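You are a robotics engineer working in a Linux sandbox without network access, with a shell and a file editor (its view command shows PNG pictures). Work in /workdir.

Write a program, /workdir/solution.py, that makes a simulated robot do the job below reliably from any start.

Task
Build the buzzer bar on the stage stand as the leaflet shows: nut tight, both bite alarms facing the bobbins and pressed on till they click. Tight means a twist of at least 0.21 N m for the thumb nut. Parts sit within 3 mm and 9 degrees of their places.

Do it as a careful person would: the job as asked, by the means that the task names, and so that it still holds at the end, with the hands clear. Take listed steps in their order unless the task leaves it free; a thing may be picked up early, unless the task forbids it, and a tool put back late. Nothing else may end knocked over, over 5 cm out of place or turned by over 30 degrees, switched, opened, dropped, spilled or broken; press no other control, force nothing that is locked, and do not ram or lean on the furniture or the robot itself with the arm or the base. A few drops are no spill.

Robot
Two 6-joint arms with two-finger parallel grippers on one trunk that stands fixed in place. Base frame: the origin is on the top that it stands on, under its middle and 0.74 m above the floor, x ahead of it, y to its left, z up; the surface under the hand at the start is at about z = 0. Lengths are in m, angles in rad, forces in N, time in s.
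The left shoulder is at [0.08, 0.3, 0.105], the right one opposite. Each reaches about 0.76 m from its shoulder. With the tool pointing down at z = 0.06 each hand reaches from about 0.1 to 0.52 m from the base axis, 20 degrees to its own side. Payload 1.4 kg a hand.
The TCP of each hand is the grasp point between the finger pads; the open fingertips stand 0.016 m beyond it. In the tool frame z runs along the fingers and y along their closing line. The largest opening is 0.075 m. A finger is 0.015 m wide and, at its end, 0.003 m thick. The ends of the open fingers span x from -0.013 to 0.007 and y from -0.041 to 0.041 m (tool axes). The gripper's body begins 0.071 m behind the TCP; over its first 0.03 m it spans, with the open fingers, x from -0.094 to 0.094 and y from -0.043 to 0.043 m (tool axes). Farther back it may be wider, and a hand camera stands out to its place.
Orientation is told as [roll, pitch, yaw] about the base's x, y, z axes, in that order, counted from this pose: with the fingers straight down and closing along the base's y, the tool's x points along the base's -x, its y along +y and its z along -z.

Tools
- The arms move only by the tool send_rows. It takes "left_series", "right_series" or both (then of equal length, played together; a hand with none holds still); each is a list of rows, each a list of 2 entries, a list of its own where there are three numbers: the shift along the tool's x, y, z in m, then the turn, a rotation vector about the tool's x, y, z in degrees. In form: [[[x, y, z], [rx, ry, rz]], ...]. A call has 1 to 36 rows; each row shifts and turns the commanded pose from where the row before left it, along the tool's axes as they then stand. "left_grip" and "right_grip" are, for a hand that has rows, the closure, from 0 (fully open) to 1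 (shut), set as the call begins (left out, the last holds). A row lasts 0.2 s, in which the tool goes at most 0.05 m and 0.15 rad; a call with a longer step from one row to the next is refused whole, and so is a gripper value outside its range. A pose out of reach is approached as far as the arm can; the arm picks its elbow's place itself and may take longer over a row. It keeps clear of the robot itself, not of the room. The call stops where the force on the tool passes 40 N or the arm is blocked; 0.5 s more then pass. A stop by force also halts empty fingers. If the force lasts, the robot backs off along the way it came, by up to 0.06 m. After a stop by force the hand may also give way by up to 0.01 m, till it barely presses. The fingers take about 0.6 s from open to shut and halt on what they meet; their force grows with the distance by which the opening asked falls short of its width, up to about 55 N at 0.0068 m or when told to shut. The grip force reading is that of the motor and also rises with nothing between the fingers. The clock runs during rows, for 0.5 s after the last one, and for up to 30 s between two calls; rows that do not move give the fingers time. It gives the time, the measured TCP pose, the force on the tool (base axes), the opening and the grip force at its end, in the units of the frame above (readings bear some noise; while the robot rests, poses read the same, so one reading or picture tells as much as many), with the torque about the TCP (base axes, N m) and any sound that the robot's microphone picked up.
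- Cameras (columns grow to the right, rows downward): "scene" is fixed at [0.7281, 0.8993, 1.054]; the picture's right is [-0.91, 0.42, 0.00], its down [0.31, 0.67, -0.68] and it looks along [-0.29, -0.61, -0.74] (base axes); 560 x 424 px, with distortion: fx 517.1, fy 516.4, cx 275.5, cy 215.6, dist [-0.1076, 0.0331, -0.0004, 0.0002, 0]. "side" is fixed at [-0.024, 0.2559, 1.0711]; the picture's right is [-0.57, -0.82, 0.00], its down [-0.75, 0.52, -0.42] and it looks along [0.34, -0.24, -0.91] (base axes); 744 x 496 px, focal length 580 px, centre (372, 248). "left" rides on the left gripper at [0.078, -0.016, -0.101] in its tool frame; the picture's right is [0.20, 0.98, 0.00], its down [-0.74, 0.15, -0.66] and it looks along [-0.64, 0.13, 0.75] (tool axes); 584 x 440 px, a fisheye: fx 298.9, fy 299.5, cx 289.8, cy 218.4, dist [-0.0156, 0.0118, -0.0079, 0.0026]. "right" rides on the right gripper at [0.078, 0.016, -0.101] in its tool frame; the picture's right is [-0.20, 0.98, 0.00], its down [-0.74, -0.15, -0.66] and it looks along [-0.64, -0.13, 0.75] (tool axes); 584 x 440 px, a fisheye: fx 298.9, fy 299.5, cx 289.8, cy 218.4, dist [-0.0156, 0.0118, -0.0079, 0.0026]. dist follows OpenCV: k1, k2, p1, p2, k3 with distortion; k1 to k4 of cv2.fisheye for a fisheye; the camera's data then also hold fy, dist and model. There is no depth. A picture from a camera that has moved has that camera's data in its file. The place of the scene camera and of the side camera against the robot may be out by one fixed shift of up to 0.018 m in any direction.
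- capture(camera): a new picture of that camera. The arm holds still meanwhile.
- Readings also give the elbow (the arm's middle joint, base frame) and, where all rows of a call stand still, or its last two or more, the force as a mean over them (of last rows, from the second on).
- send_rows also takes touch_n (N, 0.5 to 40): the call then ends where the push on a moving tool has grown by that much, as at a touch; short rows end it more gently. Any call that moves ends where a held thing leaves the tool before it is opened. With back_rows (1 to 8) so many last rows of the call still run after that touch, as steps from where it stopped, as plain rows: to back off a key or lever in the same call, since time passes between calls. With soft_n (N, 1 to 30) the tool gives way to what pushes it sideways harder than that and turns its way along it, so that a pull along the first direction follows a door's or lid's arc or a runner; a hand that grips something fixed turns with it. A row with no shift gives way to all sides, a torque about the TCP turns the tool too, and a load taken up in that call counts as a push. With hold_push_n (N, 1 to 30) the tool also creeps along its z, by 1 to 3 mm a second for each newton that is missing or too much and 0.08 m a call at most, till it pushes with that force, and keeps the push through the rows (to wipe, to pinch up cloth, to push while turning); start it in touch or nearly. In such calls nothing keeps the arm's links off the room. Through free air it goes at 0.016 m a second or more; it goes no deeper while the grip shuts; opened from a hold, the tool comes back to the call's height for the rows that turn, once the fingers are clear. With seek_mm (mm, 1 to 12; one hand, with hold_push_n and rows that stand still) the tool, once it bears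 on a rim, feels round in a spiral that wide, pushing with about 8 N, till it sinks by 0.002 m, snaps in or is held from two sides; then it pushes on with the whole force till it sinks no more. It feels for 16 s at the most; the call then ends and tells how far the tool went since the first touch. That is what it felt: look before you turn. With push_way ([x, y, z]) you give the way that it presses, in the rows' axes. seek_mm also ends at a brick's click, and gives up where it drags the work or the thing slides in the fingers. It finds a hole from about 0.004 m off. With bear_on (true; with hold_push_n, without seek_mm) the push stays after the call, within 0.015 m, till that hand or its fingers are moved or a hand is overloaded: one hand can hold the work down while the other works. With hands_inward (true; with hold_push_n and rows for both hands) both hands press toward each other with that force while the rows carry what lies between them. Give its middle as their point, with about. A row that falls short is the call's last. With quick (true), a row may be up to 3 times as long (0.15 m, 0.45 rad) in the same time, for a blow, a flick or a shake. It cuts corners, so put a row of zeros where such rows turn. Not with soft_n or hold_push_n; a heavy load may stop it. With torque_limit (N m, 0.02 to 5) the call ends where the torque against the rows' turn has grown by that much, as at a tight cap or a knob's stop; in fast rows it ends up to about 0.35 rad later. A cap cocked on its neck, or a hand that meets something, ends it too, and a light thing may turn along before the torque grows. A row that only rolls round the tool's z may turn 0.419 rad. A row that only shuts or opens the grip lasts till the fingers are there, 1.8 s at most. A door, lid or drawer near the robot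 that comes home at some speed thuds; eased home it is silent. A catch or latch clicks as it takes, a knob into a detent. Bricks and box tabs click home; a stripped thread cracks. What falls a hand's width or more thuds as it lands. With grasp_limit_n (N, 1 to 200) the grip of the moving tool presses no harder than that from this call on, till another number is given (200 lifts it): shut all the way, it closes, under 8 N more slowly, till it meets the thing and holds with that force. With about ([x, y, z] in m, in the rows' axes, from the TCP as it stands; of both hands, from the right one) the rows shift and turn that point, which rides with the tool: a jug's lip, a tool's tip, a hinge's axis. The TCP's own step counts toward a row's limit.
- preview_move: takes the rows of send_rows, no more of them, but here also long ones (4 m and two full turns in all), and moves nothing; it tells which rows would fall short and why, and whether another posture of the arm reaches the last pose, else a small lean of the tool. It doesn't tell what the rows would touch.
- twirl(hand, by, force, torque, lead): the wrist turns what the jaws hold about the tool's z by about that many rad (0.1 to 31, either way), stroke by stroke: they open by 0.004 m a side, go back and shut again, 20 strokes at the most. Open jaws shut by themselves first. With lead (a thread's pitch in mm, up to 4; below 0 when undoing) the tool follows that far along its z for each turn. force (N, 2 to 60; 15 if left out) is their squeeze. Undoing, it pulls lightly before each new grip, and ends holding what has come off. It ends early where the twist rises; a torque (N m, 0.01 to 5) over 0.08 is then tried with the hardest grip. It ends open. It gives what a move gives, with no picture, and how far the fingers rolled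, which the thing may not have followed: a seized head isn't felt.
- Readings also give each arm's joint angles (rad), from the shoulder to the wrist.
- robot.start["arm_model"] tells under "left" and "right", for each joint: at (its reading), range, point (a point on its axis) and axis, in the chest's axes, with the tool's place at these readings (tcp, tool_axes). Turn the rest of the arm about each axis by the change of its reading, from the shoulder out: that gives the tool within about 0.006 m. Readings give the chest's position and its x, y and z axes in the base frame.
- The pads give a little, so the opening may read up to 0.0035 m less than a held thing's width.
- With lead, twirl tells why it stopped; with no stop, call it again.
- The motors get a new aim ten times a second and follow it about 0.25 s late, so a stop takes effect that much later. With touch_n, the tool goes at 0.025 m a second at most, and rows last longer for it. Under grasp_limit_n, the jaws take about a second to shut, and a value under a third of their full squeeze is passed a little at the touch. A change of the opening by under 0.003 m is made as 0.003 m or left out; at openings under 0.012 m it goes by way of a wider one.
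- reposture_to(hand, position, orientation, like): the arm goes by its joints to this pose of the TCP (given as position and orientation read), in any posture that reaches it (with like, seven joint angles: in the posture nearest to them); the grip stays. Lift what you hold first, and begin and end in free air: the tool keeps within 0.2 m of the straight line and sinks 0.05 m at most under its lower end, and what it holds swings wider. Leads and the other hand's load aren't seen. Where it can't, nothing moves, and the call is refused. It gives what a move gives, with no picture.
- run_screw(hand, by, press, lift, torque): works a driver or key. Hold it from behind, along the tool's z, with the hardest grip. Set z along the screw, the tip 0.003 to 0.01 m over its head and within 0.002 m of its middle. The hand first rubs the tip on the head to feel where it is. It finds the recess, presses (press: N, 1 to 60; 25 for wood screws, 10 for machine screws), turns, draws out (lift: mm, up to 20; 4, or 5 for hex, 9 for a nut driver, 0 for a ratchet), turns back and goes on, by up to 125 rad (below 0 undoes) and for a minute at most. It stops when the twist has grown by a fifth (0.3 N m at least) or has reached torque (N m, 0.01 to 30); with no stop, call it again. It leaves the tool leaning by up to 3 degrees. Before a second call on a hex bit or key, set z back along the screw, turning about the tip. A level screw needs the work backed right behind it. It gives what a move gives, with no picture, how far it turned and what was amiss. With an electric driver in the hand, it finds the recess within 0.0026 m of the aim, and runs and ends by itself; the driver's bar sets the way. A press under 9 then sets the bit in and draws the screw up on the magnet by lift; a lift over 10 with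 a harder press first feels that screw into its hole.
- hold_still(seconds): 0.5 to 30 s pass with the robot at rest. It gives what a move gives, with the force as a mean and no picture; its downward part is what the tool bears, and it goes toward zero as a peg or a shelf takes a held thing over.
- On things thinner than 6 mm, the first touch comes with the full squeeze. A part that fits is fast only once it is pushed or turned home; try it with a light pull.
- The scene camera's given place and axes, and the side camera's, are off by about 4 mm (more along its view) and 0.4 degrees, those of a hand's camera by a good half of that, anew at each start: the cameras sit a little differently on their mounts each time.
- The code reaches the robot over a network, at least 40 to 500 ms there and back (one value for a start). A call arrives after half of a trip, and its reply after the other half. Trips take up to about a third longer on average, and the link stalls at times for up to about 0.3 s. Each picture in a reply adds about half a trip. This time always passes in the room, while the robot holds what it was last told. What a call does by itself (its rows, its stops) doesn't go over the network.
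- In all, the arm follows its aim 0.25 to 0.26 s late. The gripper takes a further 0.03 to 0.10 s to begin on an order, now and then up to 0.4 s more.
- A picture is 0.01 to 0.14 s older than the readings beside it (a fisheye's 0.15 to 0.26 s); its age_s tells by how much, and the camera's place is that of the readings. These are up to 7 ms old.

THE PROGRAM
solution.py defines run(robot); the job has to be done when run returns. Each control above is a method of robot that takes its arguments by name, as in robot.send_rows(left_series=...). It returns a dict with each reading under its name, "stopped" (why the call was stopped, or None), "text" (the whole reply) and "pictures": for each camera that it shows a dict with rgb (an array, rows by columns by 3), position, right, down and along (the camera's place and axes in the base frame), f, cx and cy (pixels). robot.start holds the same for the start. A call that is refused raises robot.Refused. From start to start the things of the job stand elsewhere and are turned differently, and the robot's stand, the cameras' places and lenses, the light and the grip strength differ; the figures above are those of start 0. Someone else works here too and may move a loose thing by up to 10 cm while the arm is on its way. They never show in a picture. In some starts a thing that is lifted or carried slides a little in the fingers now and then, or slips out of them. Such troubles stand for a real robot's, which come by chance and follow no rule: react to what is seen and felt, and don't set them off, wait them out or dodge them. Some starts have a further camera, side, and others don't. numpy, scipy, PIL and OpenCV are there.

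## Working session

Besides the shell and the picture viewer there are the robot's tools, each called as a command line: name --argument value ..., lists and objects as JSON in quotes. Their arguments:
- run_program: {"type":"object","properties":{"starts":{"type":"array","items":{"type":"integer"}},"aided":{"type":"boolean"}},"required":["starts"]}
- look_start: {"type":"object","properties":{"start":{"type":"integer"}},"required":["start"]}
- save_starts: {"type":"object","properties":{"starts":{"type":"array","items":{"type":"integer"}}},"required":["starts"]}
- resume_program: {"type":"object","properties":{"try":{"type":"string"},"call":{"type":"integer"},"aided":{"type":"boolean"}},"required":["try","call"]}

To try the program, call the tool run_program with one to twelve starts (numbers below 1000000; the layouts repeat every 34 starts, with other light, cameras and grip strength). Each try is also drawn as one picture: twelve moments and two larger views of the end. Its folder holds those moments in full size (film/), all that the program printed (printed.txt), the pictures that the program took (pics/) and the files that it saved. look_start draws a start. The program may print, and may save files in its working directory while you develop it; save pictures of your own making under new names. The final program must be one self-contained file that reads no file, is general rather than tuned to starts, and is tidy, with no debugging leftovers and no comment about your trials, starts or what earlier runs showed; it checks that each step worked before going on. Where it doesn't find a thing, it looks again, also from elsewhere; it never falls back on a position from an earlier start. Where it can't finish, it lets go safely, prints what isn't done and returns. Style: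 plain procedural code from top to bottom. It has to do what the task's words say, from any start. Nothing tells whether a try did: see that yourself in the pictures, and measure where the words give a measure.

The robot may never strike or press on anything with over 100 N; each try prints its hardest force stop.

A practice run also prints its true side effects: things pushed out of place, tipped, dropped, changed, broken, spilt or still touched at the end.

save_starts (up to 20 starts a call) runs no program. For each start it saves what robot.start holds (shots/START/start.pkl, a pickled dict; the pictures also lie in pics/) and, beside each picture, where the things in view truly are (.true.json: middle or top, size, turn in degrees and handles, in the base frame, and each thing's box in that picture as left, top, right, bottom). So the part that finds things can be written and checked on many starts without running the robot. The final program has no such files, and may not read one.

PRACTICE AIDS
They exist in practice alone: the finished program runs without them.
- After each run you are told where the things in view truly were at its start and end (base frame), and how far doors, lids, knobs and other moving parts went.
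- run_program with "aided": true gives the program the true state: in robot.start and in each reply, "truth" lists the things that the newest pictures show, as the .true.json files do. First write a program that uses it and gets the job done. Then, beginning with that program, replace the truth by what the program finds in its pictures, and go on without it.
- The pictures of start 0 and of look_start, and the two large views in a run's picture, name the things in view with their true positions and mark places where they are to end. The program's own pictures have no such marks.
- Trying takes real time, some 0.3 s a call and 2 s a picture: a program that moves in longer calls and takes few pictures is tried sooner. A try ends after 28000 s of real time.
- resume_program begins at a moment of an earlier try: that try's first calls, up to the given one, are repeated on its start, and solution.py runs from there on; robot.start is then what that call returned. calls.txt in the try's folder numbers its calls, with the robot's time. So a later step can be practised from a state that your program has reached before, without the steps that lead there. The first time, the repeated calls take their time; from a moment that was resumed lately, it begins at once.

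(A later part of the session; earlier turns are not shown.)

```bash
cd /workdir; cat src/f_motion* src/g_look* src/h_track*
```

```text
# ---------------------------------------------------------------- keeping clear

FAR = 0.05
WIDE = 0.02
PARKED = np.array([0.25, -0.5, 1.65, 1.4, 0.0, 0.0])


def hulls(bodies):
    """The hulls of (shape, pose, padding) triples, gathered in one frame."""
    corners, walls, pads = [], [], []
    for shape, pose, pad in bodies:
        corners.append(carry(pose, shape["corners"]))
        walls.append((shape["walls"] * [1, 1, 1, -1]) @ inv(pose))
        pads.append(np.full(len(shape["radius"]), pad))
    return dict(corners=np.vstack(corners), walls=np.vstack(walls), pads=np.concatenate(pads))


def joined(*scenes):
    return {key: np.concatenate([scene[key] for scene in scenes]) for key in scenes[0]}


def gaps(shape, poses, scene):
    """For each pose of a shape, a lower bound on its distance from the hulls of a scene, up to FAR."""
    walls, least = scene["walls"], np.full(len(poses), FAR)
    middles = carry(poses, shape["middle"]).astype(np.float32)
    heights = (middles.reshape(-1, 3) @ walls[:, k, :3].T.astype(np.float32) + walls[:, k, 3].astype(np.float32)
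               for k in range(6))
    apart = functools.reduce(np.maximum, heights).reshape(len(poses), -1, len(walls))
    which, own, other = np.nonzero(apart < shape["radius"][:, None] + scene["pads"] + FAR)
    planes = walls[other] @ poses[which]
    first = (planes[..., :3] @ shape["corners"][own].transpose(0, 2, 1)).min(2) + planes[..., 3]
    planes = (shape["walls"][own] * [1, 1, 1, -1]) @ inv(poses)[which]
    second = (planes[..., :3] @ scene["corners"][other].transpose(0, 2, 1)).min(2) + planes[..., 3]
    np.minimum.at(least, which, np.maximum(first.max(1), second.max(1)) - scene["pads"][other])
    return least


def heights(shape, poses):
    return (poses[:, 2, :3] @ shape["points"].T).min(1) + poses[:, 2, 3]


OWN_ARM = hulls([(LINKS[1], np.eye(4), 0.01), (LINKS[0], np.eye(4), 0.01)])
UNSEEN = {"leaflet": model([block("table", 330, 900, -700, 600, 0, 270, edges=False)]),
          "ears": model([block("table", 0, 900, -700, 700, 0, 120, edges=False)])}


def scene_for(world, arm, without=(), other_arm=True, more=()):
    """All that an arm has to keep clear of, with room left for the tall things that are not found yet.
    The other arm counts as it stands, or else only with what it cannot move out of the way."""
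    bodies = [(shape, pose, 0.0) for shape, pose in fixtures(world)] + list(more)
    for thing in world["things"]:
        if thing["pose"] is None:
            bodies += [(UNSEEN[thing["name"]], np.eye(4), 0.0)] if thing["name"] in UNSEEN else []
        elif thing["name"] == "leaflet":
            bodies += [(shape, thing["pose"], 0.008) for shape in (thing["shape"], WALL)]
        elif thing["holder"] != arm["hand"] and not any(thing is other for other in without):
            bodies.append((thing["shape"], pose_of(world, thing), 0.0))
    if other_arm:
        return hulls(bodies + [(shape, pose, 0.025) for shape, pose in arm_bodies(partner(world, arm))])
    return hulls(bodies + [(SHOULDER, mount_of(partner(world, arm)), 0.0)])


def room(arm, q, scene, opening=None, load=None, floor=0.002):
    """How much room is left round the arm, and round a (shape, pose) that it carries, at joint readings (n, 6).
    For the fingers and the load, the table counts as lying lower by the floor."""
    bodies = arm_bodies(arm, q, opening)
    upper_arm, tool = inv(bodies[1][1]), bodies[-1][1]
    least = [gaps(shape, poses, scene) - 0.008 for shape, poses in bodies[2:5]]
    for shape, poses in bodies[5:] + ([(load[0], tool @ load[1])] if load else []):
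        least += [gaps(shape, poses, scene), heights(shape, poses) + floor, gaps(shape, upper_arm @ poses, OWN_ARM)]
    outward = (inv(bodies[0][1]) @ bodies[4][1])[:, 0, 3]
    return np.min(least + [heights(*bodies[3]), heights(*bodies[7]), outward - 0.05], axis=0)


def load_of(arm):
    return (arm["load"]["shape"], arm["load"]["pose"]) if arm["load"] else None


def hand_points(arm, q):
    return carry(tool_at(arm["hand"], q), [[0, 0, 0.02], [0.09, 0, -0.1], [-0.1, 0, -0.07]])


def travel(arm, q):
    """How far the hand has swept at each of a row of joint readings."""
    return np.r_[0, np.cumsum(np.linalg.norm(np.diff(hand_points(arm, q), axis=0), axis=2).max(1))]


def through(arm, corners):
    """Joint readings at small steps along straight lines through the corners."""
    legs = [np.linspace(a, b, 2 + int(travel(arm, np.linspace(a, b, 6))[-1] / 0.012))[1:] for a, b in zip(corners, corners[1:])]
    return np.vstack([corners[0]] + legs)


def waypoints(world, arm, starts, wild):
    """For each of some joint readings, others with the hand raised, drawn back or tucked in, the more at random the wilder."""
    rng, count, tools = world["rng"], len(starts), tool_at(arm["hand"], starts)
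    ways = unit(UP - rng.uniform(0, 1.5, (count, 1)) * tools[:, :3, 2]) + rng.normal(size=(count, 3)) * 0.5 * wild
    tools[:, :3, 3] += ways * rng.uniform(0.02, 0.12 + 0.2 * wild, (count, 1))
    q = joints_for(arm["hand"], tools)[0]
    q[::2, 1:] += (PARKED + [0, -0.1, -0.2, 0, 0, 0] - q[::2])[:, 1:] * rng.uniform(0.3, 1, (count // 2, 1)) * (wild > 0)
    q += rng.normal(size=(count, 6)) * [0.5, 0.2, 0.2, 0.2, 0.3, 0.5] * wild * rng.uniform(size=(count, 1))
    return np.clip(q, JOINT_LOW + 0.05, JOINT_HIGH - 0.05)


def route(world, arm, goal, scene, opening):
    """A free way through the joints' space, grown from both ends; None if none is found.
    Away from its ends it keeps a wide berth, and a narrower one only where nothing else is found."""
    rng, ends = world["rng"], np.array([arm["q"], goal])
    spare = room(arm, ends, scene, opening, load_of(arm))

    def passable(legs, care):
        ways = [through(arm, leg) for leg in legs]
        q = np.vstack(ways)
        away = np.linalg.norm(hand_points(arm, q)[:, None] - hand_points(arm, ends), axis=-1).max(-1)
        needed = np.minimum((spare + 0.2 * np.maximum(away - 0.02, 0)).min(1) - 0.002, WIDE)
        free = room(arm, q, scene, opening, load_of(arm)) >= np.minimum(needed, care * needed)
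        return np.minimum.reduceat(free, np.cumsum([0] + [len(way) for way in ways[:-1]]))

    trees, tried = ([[ends[0]]], [[ends[1]]]), set()
    for stage in range(14):
        care = min(1.0, 1.3 - stage / 14)
        pairs = [pair for pair in itertools.product(*(range(len(tree)) for tree in trees)) if pair not in tried]
        paths = {(a, b): np.array(trees[0][a] + trees[1][b][::-1]) for a, b in pairs}
        pairs.sort(key=lambda pair: np.abs(np.diff(paths[pair], axis=0)).max(1).sum() * rng.uniform(1, 1 + stage / 4))
        tried.update(pairs[:40])
        free = passable([np.array([trees[0][a][-1], trees[1][b][-1]]) for a, b in pairs[:40]], care) if pairs else []
        if any(free):
            return through(arm, paths[pairs[np.argmax(free)]])
        for tree in trees:
            stems = [tree[k] for k in rng.integers(len(tree), size=12)]
            tips = waypoints(world, arm, np.array([stem[-1] for stem in stems]), min(stage / 4, 1))
            free = passable([np.array([stem[-1], tip]) for stem, tip in zip(stems, tips)], care)
            tree += [stem + [tip] for stem, tip, good in zip(stems, tips, free) if good]
    return None


# ---------------------------------------------------------------- moving

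STILL = [[0, 0, 0], [0, 0, 0]]


def take_reply(world, reply):
    world["reply"] = reply
    world["clicked"] |= any(word in str(reply.get("heard")) for word in ("snap", "click"))
    for hand, arm in world["arms"].items():
        note_pose(world, arm, read_pose(reply, hand))
        arm["opening"] = reply[hand + "_grip_width"]
    return reply


def halted(reply):
    return bool(reply["stopped"]) or any("out of reach" in key for key in reply)


def send(world, arm, aims, opening=None, rest=1, **more):
    """Commands the tool through these poses, as they are read. Tells whether it went all the way."""
    rows = []
    for aim in aims:
        step = to_step(inv(arm["aim"]) @ aim)
        for left in range(1 + int(max(np.linalg.norm(step[:3]) / 0.049, np.linalg.norm(step[3:]) / 0.147)), 0, -1):
            step = to_step(inv(arm["aim"]) @ aim) / left
            rows.append([np.round(step[:3], 4).tolist(), np.round(step[3:] / DEG, 1).tolist()])
            arm["aim"] = arm["aim"] @ from_step(np.r_[rows[-1][0], np.radians(rows[-1][1])])
    rows += [STILL] * rest
    if opening is not None:
        more[arm["hand"] + "_grip"] = float(np.clip(1 - opening / OPEN, 0, 1))
    for first in range(0, len(rows), 36):
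        reply = take_reply(world, world["robot"].send_rows(**{arm["hand"] + "_series": rows[first:first + 36]}, **more))
        if halted(reply):
            arm.update(aim=arm["read"], offset=np.zeros(6))
            LOG("HALT", reply["stopped"], [reply[key] for key in reply if "out of reach" in key], reply[arm["hand"] + "_ft_force"])
            return False
    return True


def follow(world, arm, way, left, opening=None):
    """Sends a way in rows that are the shorter, the less room there is."""
    tools = tool_at(arm["hand"], way)
    turns = Rotation.from_matrix((inv(tools[:-1]) @ tools[1:])[:, :3, :3]).magnitude()
    shares = np.max([np.linalg.norm(np.diff(tools[:, :3, 3], axis=0), axis=1) / 0.047, turns / 0.14,
                     np.diff(travel(arm, way)) / (0.014 + np.maximum(left[1:], 0))], axis=0)
    time = np.r_[0, np.cumsum(shares)]
    ticks = np.linspace(0, time[-1], 2 + int(time[-1]))[1:]
    q = np.stack([np.interp(ticks, time, column) for column in way.T], -1)
    arm["offset"] = np.zeros(6)
    return send(world, arm, tool_at(arm["hand"], q), opening, rest=2)


def go(world, arm, goal, opening=None):
    """Moves an arm to joint readings through free air. It sets its opening at the start or, if that is cramped, at the end."""
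    scene = scene_for(world, arm)
    if opening is not None and room(arm, arm["q"][None], scene, opening)[0] < 0.004:
        return go(world, arm, goal) and send(world, arm, [], opening)
    way = route(world, arm, goal, scene, opening)
    LOG("go", arm["hand"], None if way is None else travel(arm, way)[-1])
    return way is not None and follow(world, arm, way, room(arm, way, scene, opening, load_of(arm)), opening)


def glide(world, arm, tool, trim=0.0, pace=0.005, rest=1, **more):
    """Moves the tool straight to a true pose. The trim is the share of the present gap between command and reading
    that the command makes up for from now on."""
    arm["offset"] = arm["offset"] + trim * (to_step(inv(arm["read"]) @ arm["aim"]) - arm["offset"])
    q = np.clip(joints_to(arm, tool)[0], JOINT_LOW + 0.005, JOINT_HIGH - 0.005)
    step = to_step(inv(arm["aim"]) @ tool_at(arm["hand"], q) @ from_step(arm["offset"]))
    count = 1 + int(max(np.linalg.norm(step[:3]), 0.06 * np.linalg.norm(step[3:])) / pace)
    return send(world, arm, [arm["aim"] @ from_step(step * (k + 1) / count) for k in range(count)], rest=rest, **more)


# ---------------------------------------------------------------- choosing where to look from

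CELLS = np.array([(x, y, 0.01) for x in np.arange(0, 0.75, 0.035) for y in np.arange(-0.56, 0.65, 0.035)])


def robot_bodies(world):
    return fixtures(world) + [body for arm in world["arms"].values() for body in arm_bodies(arm)]


def view_from(world, arm, picture):
    """Prepares a hand camera's picture that was taken where the arm now stands."""
    note_pose(world, arm, camera_pose(picture) @ inv(arm["mount"]))
    camera = camera_of(arm)
    view = make_view(picture, camera, robot_bodies(world))
    view.update(arm=arm, twist=arm_twist(world, arm, camera_of))
    return view


def snap(world, arm):
    return view_from(world, arm, world["robot"].capture(camera=arm["hand"])["pictures"][arm["hand"]])


def sight_mask(world, arm):
    """Where in its pictures a hand camera sees past its own open fingers."""
    if "mask" not in arm:
        picture = world["robot"].start["pictures"][arm["hand"]]
        free = make_view(picture, arm["mount"], hand_bodies(arm["hand"], np.eye(4), OPEN))["free"]
        arm.update(picture=picture, mask=cv2.erode(np.float32(free > 1), np.ones((25, 25))))
    return arm["picture"], arm["mask"]


def sharpness(world, arm, cameras, points, enough, slope=0.65):
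    """How well each camera pose shows each point, from 0 to 1; nearer than a distance or steeper than a slope adds nothing."""
    picture, mask = sight_mask(world, arm)
    at = carry(inv(cameras), points).astype(np.float32)
    distance = np.linalg.norm(at, axis=-1)
    steep = np.clip((cameras[:, None, 2, 3] - points[:, 2]) / distance / slope, 0, 1)
    return sample(mask, project(picture, at)) * np.minimum(enough / distance, 1) ** 2 * steep


def blockers_for(world, arm):
    """The bodies that can stand in the way of an arm's camera, besides its own."""
    bodies = [(t["shape"], pose_of(world, t)) for t in world["things"] if t["pose"] is not None and not t["holder"]]
    return bodies + arm_bodies(partner(world, arm)) + fixtures(world)


def unhidden(world, arm, camera, points):
    """Which of the points no other thing hides from a camera."""
    toward = points - camera[:3, 3]
    return cast(blockers_for(world, arm), camera[:3, 3], unit(toward))[0] > np.linalg.norm(toward, axis=1) - 0.05


def spread_over(thing, count):
    """So many points, spread over a thing's edges."""
    edges = thing["shape"]["at"]
    return edges[np.linspace(0, len(edges) - 1, count).astype(int)]


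def viewpoints(world, arm, points, worth, distances, count=1500):
    """Random joint readings from which a hand camera sees some of the points."""
    rng = world["rng"]
    picture, mask = sight_mask(world, arm)
    targets = points[rng.choice(len(points), count, p=worth / worth.sum())]
    toward = targets - arm_base(arm["hand"])
    tools = (rot_z(np.arctan2(toward[:, 1], toward[:, 0])) @ rot_y(math.pi - rng.uniform(-0.2, 1.0, count))
             @ rot_x(rng.normal(0, 0.35, count)) @ rot_z(rng.uniform(-2, 2, count)))
    cameras = tools @ lens_of(arm)
    pixels = np.argwhere(mask[:, 120:-120] > 0)[:, ::-1] + [120.0, 0]
    rays = rays_of(picture, pixels[rng.integers(len(pixels), size=count)]) * rng.uniform(*distances, (count, 1))
    tools[:, :3, 3] = targets - np.einsum("nij,nj->ni", cameras[:, :3, :3], rays) - cameras[:, :3, 3]
    q, margin = joints_to(arm, tools)
    return q[margin > 0.08]


def go_look(world, arms, points, gain, distances):
    """Takes one of the arms to where it sees best. The gain tells what a view of the points, as sharp as given, is worth."""
    offers = []
    for arm in arms:
        q = viewpoints(world, arm, points, gain(np.ones(len(points))) + 1e-9, distances)
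        if len(q):
            cameras = frames_of(arm, q)[6] @ lens_of(arm)
            sharp = sharpness(world, arm, cameras, points, distances[0])
            effort = 1 + 0.1 * np.abs(q - arm["q"]).max(1)
            best = np.argsort(-gain(sharp).sum(1) / effort)[:200]
            best = best[room(arm, q[best], scene_for(world, arm), OPEN) > WIDE][:8]
            offers += [(gain(sharp[k] * unhidden(world, arm, cameras[k], points)).sum() / effort[k], arm, q[k]) for k in best]
    for worth, arm, q in sorted(offers, key=lambda offer: -offer[0])[:4]:
        if worth > 0 and go(world, arm, q, OPEN):
            return arm
    return None


def rise(world, arm):
    """Lifts a hand straight up from where it stands at the start, and draws it in high above the things."""
    tool = tool_at(arm["hand"], arm["q"])
    swing = rot_z(arm["q"][0])
    lean = [shift(*tool[:3, 3] + UP * up) @ swing @ rot_y(-pitch) @ inv(swing) @ shift(*-tool[:3, 3]) @ tool
            for up, pitch in ((0.03, 0.08), (0.07, 0.25), (0.13, 0.45))]
    corners = [arm["q"], *joints_for(arm["hand"], np.array(lean))[0]]
    corners += [np.r_[arm["q"][0], PARKED[1:]], parked(arm)]
    way = through(arm, corners)
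    return follow(world, arm, way, np.full(len(way), 0.03), OPEN)


def parked(arm):
    return PARKED * [-SIDE[arm["hand"]], 1, 1, 1, 1, 1]


def scene_beside(world, arm, tools):
    """All that the other arm has to keep clear of while this one goes to some tool poses."""
    bodies = [(shape, pose, 0.01) for q in joints_to(arm, np.array(tools))[0] for shape, pose in arm_bodies(arm, q)]
    return joined(scene_for(world, partner(world, arm), other_arm=False), hulls(bodies))


def make_way(world, arm, tools):
    """Parks the other arm where it leaves room for this one at some tool poses."""
    other = partner(world, arm)
    spots = np.array([np.r_[swing * SIDE[other["hand"]], PARKED[1:]] for swing in (0.7, 1.1, 0.3, 1.5, -0.1, -0.5)])
    spare = room(other, spots, scene_beside(world, arm, tools))
    for k in np.argsort(0.002 * np.abs(spots[:, 0] - other["q"][0]) - np.minimum(spare, 0.04))[:4]:
        if np.abs(spots[k] - other["q"]).max() < 0.06 or go(world, other, spots[k]):
            return True
    return False


def watch(world, arm, tools):
    """Takes the other arm to where it sees this one's load from the side, and leaves room for it at some tool poses."""
    other, thing, rng = partner(world, arm), arm["load"], world["rng"]
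    pose, scene = pose_of(world, thing), scene_beside(world, arm, tools)
    points = carry(pose, spread_over(thing, 24))
    bodies = blockers_for(world, other)
    q = np.vstack([other["q"], viewpoints(world, other, points, np.ones(len(points)), (0.17, 0.45), 4000)])
    for scale in (0.0, 0.3, 0.2, 0.1):
        q = np.vstack([q] + [q + rng.normal(size=q.shape) * scale for _ in range(30 if scale else 0)])
        q = q[np.minimum(q - JOINT_LOW, JOINT_HIGH - q).min(1) > 0.08]
        q = q[room(other, q, scene, OPEN) > 0.025]
        if not len(q):
            return False
        cameras = frames_of(other, q)[6] @ lens_of(other)
        eyes = cameras[:, :3, 3]
        free = np.array([cast(bodies, point, unit(eyes - point))[0] > np.linalg.norm(eyes - point, axis=1) for point in points]).T
        across = np.cross(unit(pose[:3, 3] - eyes), unit(pose[:3, 3] - camera_of(arm)[:3, 3]))
        worth = (sharpness(world, other, cameras, points, 0.18, 0.3) * free).mean(1) * free.mean(1) * (across ** 2).sum(1)
        best = np.argsort(-worth / (1 + 0.2 * np.abs(q - other["q"]).max(1)))[:30]
        q, worth = q[best], worth[best]
    LOG("watch", worth[0], free[best[0]].mean(), np.linalg.norm(across[best[0]]), np.linalg.norm(eyes[best[0]] - pose[:3, 3]))
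    return any(worth[k] > 0.04 and go(world, other, q[k], OPEN) for k in range(0, len(q), 14))


# ---------------------------------------------------------------- keeping track of things that are known

def others_before(world, camera, thing):
    return [(other["shape"], inv(camera) @ pose_of(world, other)) for other in world["things"]
            if other["sure"] and other is not thing]


def showing(world, view, thing):
    """Which share of a thing lies in the free part of a picture, and how large it looks (pixels)."""
    at = carry(inv(camera_of(view["arm"])) @ pose_of(world, thing), thing["shape"]["at"][::7])
    pixels = project(view["picture"], at)
    free = sample(view["free"], pixels) > np.linalg.norm(at, axis=1)
    return free.mean(), np.ptp(pixels[free], axis=0).max() if free.any() else 0.0


def measure(world, view, shape, pose, twist, others, slack):
    """Fits a model to a picture, as far from its pose as the filter allows, and prepares the filter's lesson."""
    camera = camera_of(view["arm"])
    local = inv(camera) @ pose
    rows = adjoint(inv(camera @ shift(*local[:3, 3]))) @ (twist - view["twist"])
    middle = carry(local, [shape["centre"]])[0]
    pixel = np.linalg.norm(middle) / view["picture"]["f"]
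    blur = 0.35 * pixel / shape["size"]
    noise = np.diag([0.3 * pixel + slack[0]] * 3 + [blur + slack[1]] * 3) ** 2
    noise[:3, :3] += (blur ** 2 + slack[2] ** 2) * np.outer(middle, middle)
    lever = adjoint(shift(*middle - local[:3, 3]))
    noise = lever @ noise @ lever.T
    root = root_of(rows @ world["cov"] @ rows.T + noise)
    fit = fit_model(view, shape, local, others, root, world["rng"])
    if fit:
        whiten = np.linalg.inv(root)
        soften = np.linalg.inv(3 * np.eye(6) + fit["facts"] @ whiten @ noise @ whiten.T)
        fit.update(lesson=(whiten @ rows, soften @ fit["facts"], soften @ fit["pull"]),
                   scatter=np.linalg.norm(pixel_slopes(view["picture"], local, [shape["centre"]])[1][0] @ root, 2))
    return fit


def sight(world, view, thing):
    others = others_before(world, camera_of(view["arm"]), thing)
    fit = measure(world, view, thing["shape"], pose_of(world, thing), twist_of(world, thing), others, thing["slack"])
    if fit:
        up = camera_of(view["arm"])[2, :3] if thing["fallen"] else None
        fit["agreement"], fit["colour"] = agreement(view, thing["shape"], fit["pose"], others, up)
        fit["facing"] = facing(view, fit["pose"], others) if "alarm" in thing["name"] else 0.0
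    return fit


def check_fingers(world, view):
    """Learns how the camera sits on the hand, from where it sees the open fingers."""
    arm = view["arm"]
    whole = dict(view, free=np.full_like(view["free"], 9))
    fit = measure(world, whole, OPEN_TIPS, tool_of(arm), arm_twist(world, arm, tool_of), [], (0.0, DEG, 0.0))
    if fit and fit["share"] > 0.4:
        learn(world, *fit["lesson"])
    return fit
```

```bash
cd /workdir; cat src/i_find*
```

```text
# ---------------------------------------------------------------- finding things whose place is not known

BEARINGS = 16
ELEVATIONS = np.array([25, 42, 60, 80]) * DEG
INSIDE, AROUND = 44, 28


def likenesses(name, rest):
    """From each of many directions: points that show on a thing lying this way, points just round it, and their paints."""
    sort = KINDS[name]
    if ("likeness", rest) not in sort:
        shape, pose, rng, sets = sort["shape"], sort["rests"][rest], np.random.default_rng(0), []
        middle = carry(pose, [shape["centre"]])[0]
        grid = np.linspace(-1, 1, 64) * (1.1 * shape["size"] + 0.008)
        flat = np.stack(np.meshgrid(grid, grid), -1).reshape(-1, 2)
        for elevation, bearing in itertools.product(ELEVATIONS, np.arange(BEARINGS) * 2 * math.pi / BEARINGS):
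            axes = (rot_z(bearing) @ rot_y(-elevation))[:3, :3]
            eye = middle + axes[:, 0] * (0.3 + shape["size"])
            rays = unit(middle + flat @ axes[:, 1:].T - eye)
            depth, paint, _ = cast([(shape, pose)], eye, rays)
            away, (rows, columns) = distance_transform_edt(paint.reshape(64, 64) == 0, grid[1] - grid[0], return_indices=True)
            depth = depth.reshape(64, 64)[rows, columns].ravel()
            chance = (paint > 0) * np.bincount(paint)[paint] ** -0.5
            if rest >= sort["usual"]:
                chance[(paint == STEEL) & (mirrored((shape, pose), eye, rays)[:, 2] < 0)] *= 0.05
            ring = np.flatnonzero(np.abs(away.ravel() - 0.003 - 0.06 * shape["size"]) < 0.035 * shape["size"] + 0.001)
            order = np.argsort(paint, kind="stable")
            chosen = order[np.searchsorted(np.cumsum(chance[order]) / chance.sum(), (np.arange(INSIDE) + 0.5) / INSIDE)]
            chosen = np.r_[chosen, rng.choice(ring, AROUND, replace=False)]
            sets.append(np.c_[eye + rays[chosen] * depth[chosen, None], paint[chosen]])
        sort["likeness", rest] = np.array(sets, np.float32)
    return sort["likeness", rest]


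def likeness_for(sets, eye, places):
    """For a thing at each of some places (x, y, yaw), the set of points for the direction that it is seen from."""
    toward = eye[:2] - places[:, :2]
    bearing = np.round((np.arctan2(toward[:, 1], toward[:, 0]) - places[:, 2]) * BEARINGS / (2 * math.pi)).astype(int)
    elevation = np.abs(np.arctan2(eye[2] - sets[..., 2].mean(), np.hypot(*toward.T))[:, None] - ELEVATIONS).argmin(1)
    return sets[elevation * BEARINGS + bearing % BEARINGS]


def rate_places(view, camera, sets, clues, places):
    points = likeness_for(sets, camera[:3, 3], places)
    poses = rot_z(places[:, 2])
    poses[:, :2, 3] = places[:, :2]
    pixels = project(view["picture"], carry((inv(camera) @ poses).astype(np.float32), points[..., :3]))
    columns, rows = np.moveaxis(np.clip(pixels + 0.5, 0, np.array(clues.shape[:0:-1]) - 1).astype(int), -1, 0)
    marks = clues[points[..., 3].astype(int), rows, columns]
    return 0.62 * marks[:, :INSIDE].mean(1) + 0.38 * marks[:, INSIDE:].mean(1)


def on_bench(places, name):
    reach = np.min([np.linalg.norm(places[:, :2] - arm_base(hand)[:2], axis=1) for hand in HANDS], axis=0)
    if name == "leaflet":
        facing = (unit([0.15, 0.1] - places[:, :2]) * np.c_[np.sin(places[:, 2]), -np.cos(places[:, 2])]).sum(1)
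        return (reach < 0.8) & (places[:, 0] > 0.3) & (facing > 0.6)
    return (reach < 0.72) & (places[:, 0] > -0.04) & (np.abs(places[:, 1]) < 0.72)


def candidates(world, view, clues, name, rest):
    """The most likely places (x, y, yaw) of a sort of thing in a picture, from random tries that are then refined."""
    rng, camera, sets, size = world["rng"], camera_of(view["arm"]), likenesses(name, rest), KINDS[name]["shape"]["size"]
    tries = []
    for paint in np.unique(sets[..., :INSIDE, 3]).astype(int):
        marked = cv2.blur(np.float32(clues[paint] > 0.5), (31, 31))
        rows, columns = np.nonzero((clues[paint] > 0.5) & view["bench"])
        if len(rows):
            chance = 1 / (marked[rows, columns] + 0.05) ** 1.5
            some = rng.choice(len(rows), min(6000 if name == "arm" else 1500, 40 * len(rows)), p=chance / chance.sum())
            ways = rays_of(view["picture"], np.c_[columns[some], rows[some]].astype(float)) @ camera[:3, :3].T
            points = sets[:, :INSIDE][sets[:, :INSIDE, 3] == paint]
            points, yaws = points[rng.integers(len(points), size=len(some))], rng.uniform(-math.pi, math.pi, len(some))
            hits = camera[:3, 3] + ways * ((points[:, 2] - camera[2, 3]) / np.minimum(ways[:, 2], -1e-3))[:, None]
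            tries.append(np.c_[hits[:, :2] - np.einsum("nij,nj->ni", rot_z(yaws)[:, :2, :2], points[:, :2]), yaws])
    places = np.vstack(tries + [np.zeros((0, 3))])
    for scale, keep in ((0.16, 24), (0.09, 12), (0.05, 6), (0.03, 4), (0, 4)):
        places = places[on_bench(places, name)]
        if not len(places):
            return []
        marks, best = rate_places(view, camera, sets, clues, places), []
        for k in np.argsort(-marks)[:300]:
            apart = np.linalg.norm(places[best, :2] - places[k, :2], axis=1) / size
            apart += np.abs(wrap(places[best, 2] - places[k, 2], 2 * math.pi / (1 if rest else KINDS[name]["turns"])))
            if len(best) < keep and (apart > 0.7).all():
                best.append(k)
        found = [(marks[k], places[k]) for k in best]
        jitter = rng.normal(size=(len(best), 50, 3)) * [scale * size, scale * size, 2 * scale]
        places = (places[best, None] + jitter * (np.arange(50) > 0)[:, None]).reshape(-1, 3)
    return found


def lay(world, thing, rest, place, twist, eye, spread, propped=False):
    """Sets a thing on the table at a place (x, y, yaw). It shares the doubt of a frame, as seen from an eye."""
    pose = level(*place[:2], 0, place[2]) @ thing["rests"][rest]
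    foot = shift(*carry(pose, [thing["shape"]["centre"]])[0])
    slide = adjoint(inv(foot)) @ twist
    ray = foot[:3, 3] - eye
    slide[:3] -= np.outer(ray / ray[2], slide[2])
    slide[3:5] = 0
    toppled = rest >= thing["usual"]
    play = (3.5, 7, 6) if propped else (1.0, 2.5, 2.5) if toppled else (2.5, 6, 3) if rest else (0.2, 0.3, 0.15)
    spread = np.r_[spread, spread, np.array(play) * [MM, DEG, DEG], 7 * DEG]
    thing["fallen"] = propped or toppled
    put(world, thing, pose, spread, foot @ rot_z(place[2]), adjoint(foot) @ slide)


def twins(thing, poses):
    return poses[..., None, :, :] @ rot_z(np.arange(thing["turns"]) * 2 * math.pi / thing["turns"])


def rest_of(thing, pose):
    """The way of lying that a pose is nearest to, and the twin of the pose that lies so."""
    poses = twins(thing, pose)
    alike = poses[:, 2, :3] @ np.array([rest[2, :3] for rest in thing["rests"]]).T
    twin, rest = np.unravel_index(np.argmax(alike), alike.shape)
    return rest, poses[twin]


def ground(world, thing):
    """Tells the filter that a fallen thing lies flat on the table or, if it seems to be propped, only touches it."""
    (rest, pose), points = rest_of(thing, thing["pose"]), thing["shape"]["points"]
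    feet = carry(pose, points[carry(thing["rests"][rest], points)[:, 2] < 0.001])
    if np.abs(feet[:, 2]).max() > 0.0045:
        feet = carry(pose, points[[carry(pose, points)[:, 2].argmin()]])
    if feet[:, 2].min() < 0.0045:
        rows = np.array([[0, 0, 1, y, -x, 0] for x, y, _ in feet]) @ twist_of(world, thing)
        weight = 12 / MM ** 2 / len(feet)
        learn(world, rows, weight * np.eye(len(feet)), -weight * feet[:, 2])


def try_place(world, view, name, rest, place, propped):
    """Fits the model at a likely place, with the spare thing of the filter standing in for it."""
    probe = world["probe"]
    probe.update(KINDS[name], name=name)
    lay(world, probe, rest, place, view["twist"], camera_of(view["arm"])[:3, 3], 0.002 + 0.06 * probe["shape"]["size"], propped)
    return sight(world, view, probe)


def clues_left(world, view):
    """The evidence for each paint in the pixels that neither the robot nor a known thing accounts for."""
    camera = camera_of(view["arm"])
    taken = np.uint8(view["free"] < 1)
    for shape, pose in others_before(world, camera, None):
        for corners in carry(pose, shape["corners"]):
            if corners[:, 2].min() > 0:
                edges = (corners[:, None] + np.linspace(0, 1, 5)[:, None, None, None] * (corners - corners[:, None])).reshape(-1, 3)
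                cv2.fillConvexPoly(taken, cv2.convexHull(np.int32(project(view["picture"], edges))), 1)
    ways = pixel_rays(view["picture"], 4) @ camera[:3, :3].T
    sheet = [(leaflet["shape"], leaflet["pose"]) for leaflet in named(world, "leaflet") if leaflet["sure"]]
    paper = np.uint8(cast(sheet, camera[:3, 3], ways.reshape(-1, 3))[1] > 0).reshape(ways.shape[:2])
    taken |= cv2.resize(cv2.dilate(paper, np.ones((3, 3))), taken.shape[::-1], interpolation=cv2.INTER_NEAREST)
    ground = camera[:2, 3] + ways[..., :2] * (camera[2, 3] / np.maximum(-ways[..., 2:], 1e-3))
    near = np.uint8(np.linalg.norm(ground - [0.36, 0.05], axis=-1) < 0.7)
    view["bench"] = cv2.resize(near, taken.shape[::-1], interpolation=cv2.INTER_NEAREST) > 0
    return evidence(view) * (cv2.dilate(taken, np.ones((3, 3))) == 0)


def clarity(name, mark, fit, leniency):
    """Above zero for a fit that is good enough to tell a thing from scratch, a little below for one worth another look."""
    sort = KINDS[name]
    if fit is None or fit["seen"] < 0.45 or fit["length"] < 30:
        return -1.0
    if fit["colour"] < 0.2 and np.isin(sort["shape"]["paint"], (RED, BLUE)).any():
        return -1.0
    margin = fit["share"] - sort["clear"] + 0.3 * min(mark - 0.55, 0.2) + 0.3 * min(fit["agreement"] - 0.5, 0)
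    whole = fit["seen"] > 0.65 - 2 * leniency and fit["bare"] > 0.55 - 2 * leniency and fit["length"] > sort["least"]
    return margin if whole else min(margin, -0.1)


def overlaps(world, shape, pose):
    bodies = [(thing["shape"], pose_of(world, thing)) for thing in world["things"] if thing["sure"]] + fixtures(world)
    return gaps(shape, pose[None], hulls([(*body, 0.0) for body in bodies]))[0] < -0.008


def best_offer(world, view, clues, lost):
    """The way of lying and the place that show one of some lost things of a sort best in a picture, if any does.
    A thing that was known before, or is long in the finding, may have fallen over or be propped on another."""
    offers, name, sort = [], lost[0]["name"], lost[0]
    upset = world["leniency"] > 0 or any(thing["pose"] is not None for thing in lost)
    for rest in range(len(sort["rests"]) if upset else sort["usual"]):
        for (mark, place), propped in itertools.product(candidates(world, view, clues, name, rest), {False, upset}):
            fit = try_place(world, view, name, rest, place, propped) if mark > 0.33 else None
            margin = clarity(name, mark, fit, world["leniency"]) - 0.06 * propped
            if margin > -0.14 and not overlaps(world, sort["shape"], camera_of(view["arm"]) @ fit["pose"]):
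                clear = margin > -world["leniency"]
                rank = clear + mark + fit["share"] + 0.2 * fit["facing"] - 0.06 * (rest >= sort["steady"]) - 0.1 * propped
                offers.append(dict(rank=rank, clear=clear, place=place, fit=fit, probe=dict(world["probe"]), cov=world["cov"].copy()))
    return max(offers, key=lambda offer: offer["rank"], default=None)


def discover(world, view):
    """Looks in a picture for the things whose place is unknown or in doubt, the large ones first."""
    probe, clues = world["probe"], None
    for name in KINDS:
        lost = [thing for thing in named(world, name) if not thing["sure"] and not thing["holder"]]
        while lost:
            clues = clues_left(world, view) if clues is None else clues
            offer = best_offer(world, view, clues, lost)
            if offer is None:
                break
            lost.sort(key=lambda thing: 0.15 if thing["pose"] is None else np.linalg.norm(thing["pose"][:2, 3] - offer["place"][:2]))
            LOG("found" if offer["clear"] else "hint", name, offer["place"], offer["probe"]["pose"][2, :3], offer["rank"], offer["fit"])
            if not offer["clear"]:
                lost[0]["hint"] = carry(camera_of(view["arm"]) @ offer["fit"]["pose"], spread_over(lost[0], 16))
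                break
            probe.update(offer["probe"])
            world["cov"] = offer["cov"]
            learn(world, *offer["fit"]["lesson"])
            thing, clues = lost.pop(0), None
            put(world, thing, probe["pose"], np.zeros(6), np.eye(4), twist_of(world, probe))
            thing.update(sights=worth_of(thing, offer["fit"]) - 0.7 * probe["fallen"], last=world["looks"],
                         fallen=probe["fallen"], hint=None, facing=offer["fit"]["facing"])


def worth_of(thing, fit):
    """How much a sight counts toward being certain of a thing."""
    return fit["seen"] * min(1.0, 1.5 * fit["bare"]) * min(1.0, (max(0.28, 2 * thing["shape"]["size"]) / np.linalg.norm(fit["pose"][:3, 3])) ** 2)


def doubt(thing, amount):
    """Counts a look that failed to show a thing against it. One that was hardly ever seen is then given up."""
    thing["sights"] -= amount
    if thing["sights"] < -1.0:
        thing.update(sure=False, sights=0, pose=None if thing["name"] == "leaflet" else thing["pose"])


def merit_of(thing, fit):
    """About zero for a clear sight, far below where the thing is not there."""
    return fit["share"] - thing["clear"] + 0.15 * (min(fit["agreement"], 0.7) - 0.5) + min(fit["colour"], 0)


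def wider_sight(world, view, thing, fit):
    """A better fit than the given one, if giving the thing more play brings one; the filter then keeps that play."""
    cov, strained = world["cov"].copy(), np.linalg.norm(fit["step"]) > 4.5
    loosen(world, thing, *play_of(thing, 3.5))
    wider = sight(world, view, thing)
    if wider and merit_of(thing, wider) > max(merit_of(thing, fit) + (-0.01 if strained else 0.07), -0.2):
        LOG("   shifted", thing["name"], fit)
        return wider
    world["cov"] = cov
    return None


def follow_thing(world, view, thing, wary):
    """Checks a thing in a picture that should show it. A hand's camera learns nothing new from a load that sits as before.
    If it is wary, a wide search counts only where it ends in a clear sight of long edges; else it tells how wide (pixels)."""
    part, size = showing(world, view, thing)
    fit = sight(world, view, thing) if part > 0.15 and size > 12 else None
    if fit is None:
        return 0.0
    arm, known, wider, wide = view["arm"], thing["sure"] and thing["sights"] > 2, None, fit["scatter"] > 6
    if wary and wide and (fit["length"] < 12 * min(fit["scatter"], 22) or merit_of(thing, fit) < -0.04):
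        LOG("   unclear", thing["name"], thing["sure"], fit["scatter"], merit_of(thing, fit), fit)
        return fit["scatter"]
    fixed = known and thing["name"] in ("leaflet", "stand")
    if thing["sure"] and not fixed and part > 0.35:
        if arm["load"] is thing or merit_of(thing, fit) < -0.1 or np.linalg.norm(fit["step"]) > 4.5:
            wider = wider_sight(world, view, thing, fit)
    fit = wider or fit
    merit, least = merit_of(thing, fit), -0.03 if not thing["sure"] else -0.12 if wide else -0.33 if known else -0.2
    if merit > (least if part > 0.5 else least / 2) and (part > 0.25 or known):
        if wider or arm["load"] is not thing or not arm["studied"]:
            learn(world, *fit["lesson"])
        arm["studied"] = arm["studied"] or arm["load"] is thing
        thing.update(sure=True, sights=thing["sights"] + worth_of(thing, fit), last=world["looks"],
                     facing=min(thing["facing"] + fit["facing"], 2.0))
    elif part > 0.6 and fit["seen"] > 0.6 and fit["length"] > 40:
        thing["sure"] = bool(fixed or thing["holder"] or thing["seat"])
    elif thing["name"] == "leaflet" and not fixed and part > 0.3 and merit < -0.2:
        doubt(thing, 0.7)
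    LOG("   seen" if just_seen(world, thing) else "   vague", thing["name"], thing["sure"], part, size, merit, fit["scatter"], fit)
    return 0.0


def play_of(thing, scale):
    """How far, along and about which axes, a thing can shift where it is: in the fingers, on a post or on the table."""
    if thing["holder"]:
        return scale * np.r_[np.array([1.5, 0.2, 1.5]) * MM, np.array([0.6, 4, 0.6]) * DEG], shift(0, 0, 0.008)
    if thing["seat"]:
        return scale * np.r_[np.array([0.15, 0.15, 0.5]) * MM, np.array([0.7, 0.7, 1]) * DEG], thing["pose"]
    rise, lean = (1.0, 2.0) if thing["fallen"] else (0.05, 0.1)
    return scale * np.r_[np.array([1.5, 1.5, rise]) * MM, np.array([lean, lean, 3]) * DEG], shift(*thing["pose"][:3, 3])


def look(world, arm):
    """Takes a picture, checks all the things that it should show, and looks in it for those that are missing."""
    view = snap(world, arm)
    world["looks"] += 1
    LOG("look", world["looks"], arm["hand"])
    if arm["opening"] > OPEN - 0.001 and arm["checks"] < 5:
        check_fingers(world, view)
        arm["checks"] += 1
    known = sorted((thing for thing in world["things"] if thing["pose"] is not None), key=lambda thing: -thing["sights"])
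    unclear = [(follow_thing(world, view, thing, True), thing) for thing in known]
    if any(just_seen(world, thing) for thing in known) or all(scatter < 15 or not thing["sure"] for scatter, thing in unclear):
        for scatter, thing in unclear:
            if scatter:
                follow_thing(world, view, thing, False)
        discover(world, view)
    LOGVIEW(world, view)


def just_seen(world, thing):
    return thing["last"] == world["looks"]


def chances(world, missing):
    """For each cell of the table, how likely it is that one of the missing things lies there."""
    stand, leaflet = named(world, "stand")[0], named(world, "leaflet")[0]
    odds = 1.0 * (np.linalg.norm(CELLS[:, :2] - (stand["pose"][:2, 3] if stand["sure"] else [0.34, 0.06]), axis=1) < 0.45)
    if leaflet["sure"]:
        x, y, _ = carry(inv(leaflet["pose"]), CELLS).T
        across, depth = (0.48, 0.62) if stand["sure"] else (0.35, 0.5)
        x = x - (inv(leaflet["pose"]) @ stand["pose"])[0, 3] if stand["sure"] else x
        odds = np.maximum(0.3 * odds, np.exp(-(x / across) ** 4 - (y / depth) ** 8)) * ((y < -0.11) | ((y < 0) & (np.abs(x) > 0.22)))
    odds = odds * on_bench(CELLS, "stand")
    return sum(odds if thing["pose"] is None else
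               0.1 * odds + 3 * np.exp(-(np.linalg.norm(CELLS[:, :2] - thing["pose"][:2, 3], axis=1) / 0.12) ** 4) for thing in missing)


def survey(world, wanted, views):
    """Looks from place after place till the wanted things are found and each is seen well. Tells whether they are.
    The longer it takes, the less clear a sight has to be."""
    seen, arms = np.zeros(len(CELLS)), [arm for arm in world["arms"].values() if not arm["load"]]
    for count in range(0 if overdue(world) else views):
        missing = [thing for thing in wanted if not thing["sure"]]
        hinted = [thing for thing in missing if thing["hint"] is not None]
        vague = [thing for thing in wanted if thing["sure"] and thing["sights"] < 1.5 and thing["name"] != "leaflet"]
        unseen = [thing["name"] for thing in missing if thing["pose"] is None]
        distances = (0.27, 0.4) if (unseen and count < 9) or any(name in UNSEEN for name in unseen) else (0.2, 0.3)
        world["leniency"], checked = float(np.clip(0.005 * (count - 7), 0, 0.08)), []
        if hinted and count % 2 and (count > 4 or not unseen):
            distances = np.maximum(distances, np.array([1.5, 2.2]) * hinted[0]["shape"]["size"])
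            arm = go_look(world, arms, np.vstack([thing["hint"] for thing in hinted]), lambda sharp: sharp ** 2, distances)
            for thing in hinted:
                thing["hint"] = None
        elif missing and not (vague and count > 6 and count % 3 == 0):
            odds = chances(world, missing)
            arm = go_look(world, arms, CELLS, lambda sharp: np.maximum(sharp - seen, 0) * odds, distances)
        elif vague:
            middles = np.array([carry(thing["pose"], [thing["shape"]["centre"]])[0] for thing in vague])
            arm, checked = go_look(world, arms, middles, lambda sharp: sharp ** 2, np.maximum(distances, (0.22, 0.3))), vague
        else:
            break
        if arm:
            look(world, arm)
            camera = camera_of(arm)
            sharp = sharpness(world, arm, camera[None], CELLS, distances[0])[0] * unhidden(world, arm, camera, CELLS)
            seen = 0.95 * (seen + (1 - seen) * sharp)
        for thing in () if arm and any(just_seen(world, thing) for thing in checked) else checked:
            doubt(thing, 0.6)
    world["leniency"] = 0.0
    for thing in wanted:
        if thing["sure"] and thing["fallen"]:
            ground(world, thing)
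    return all(thing["sure"] for thing in wanted)
```

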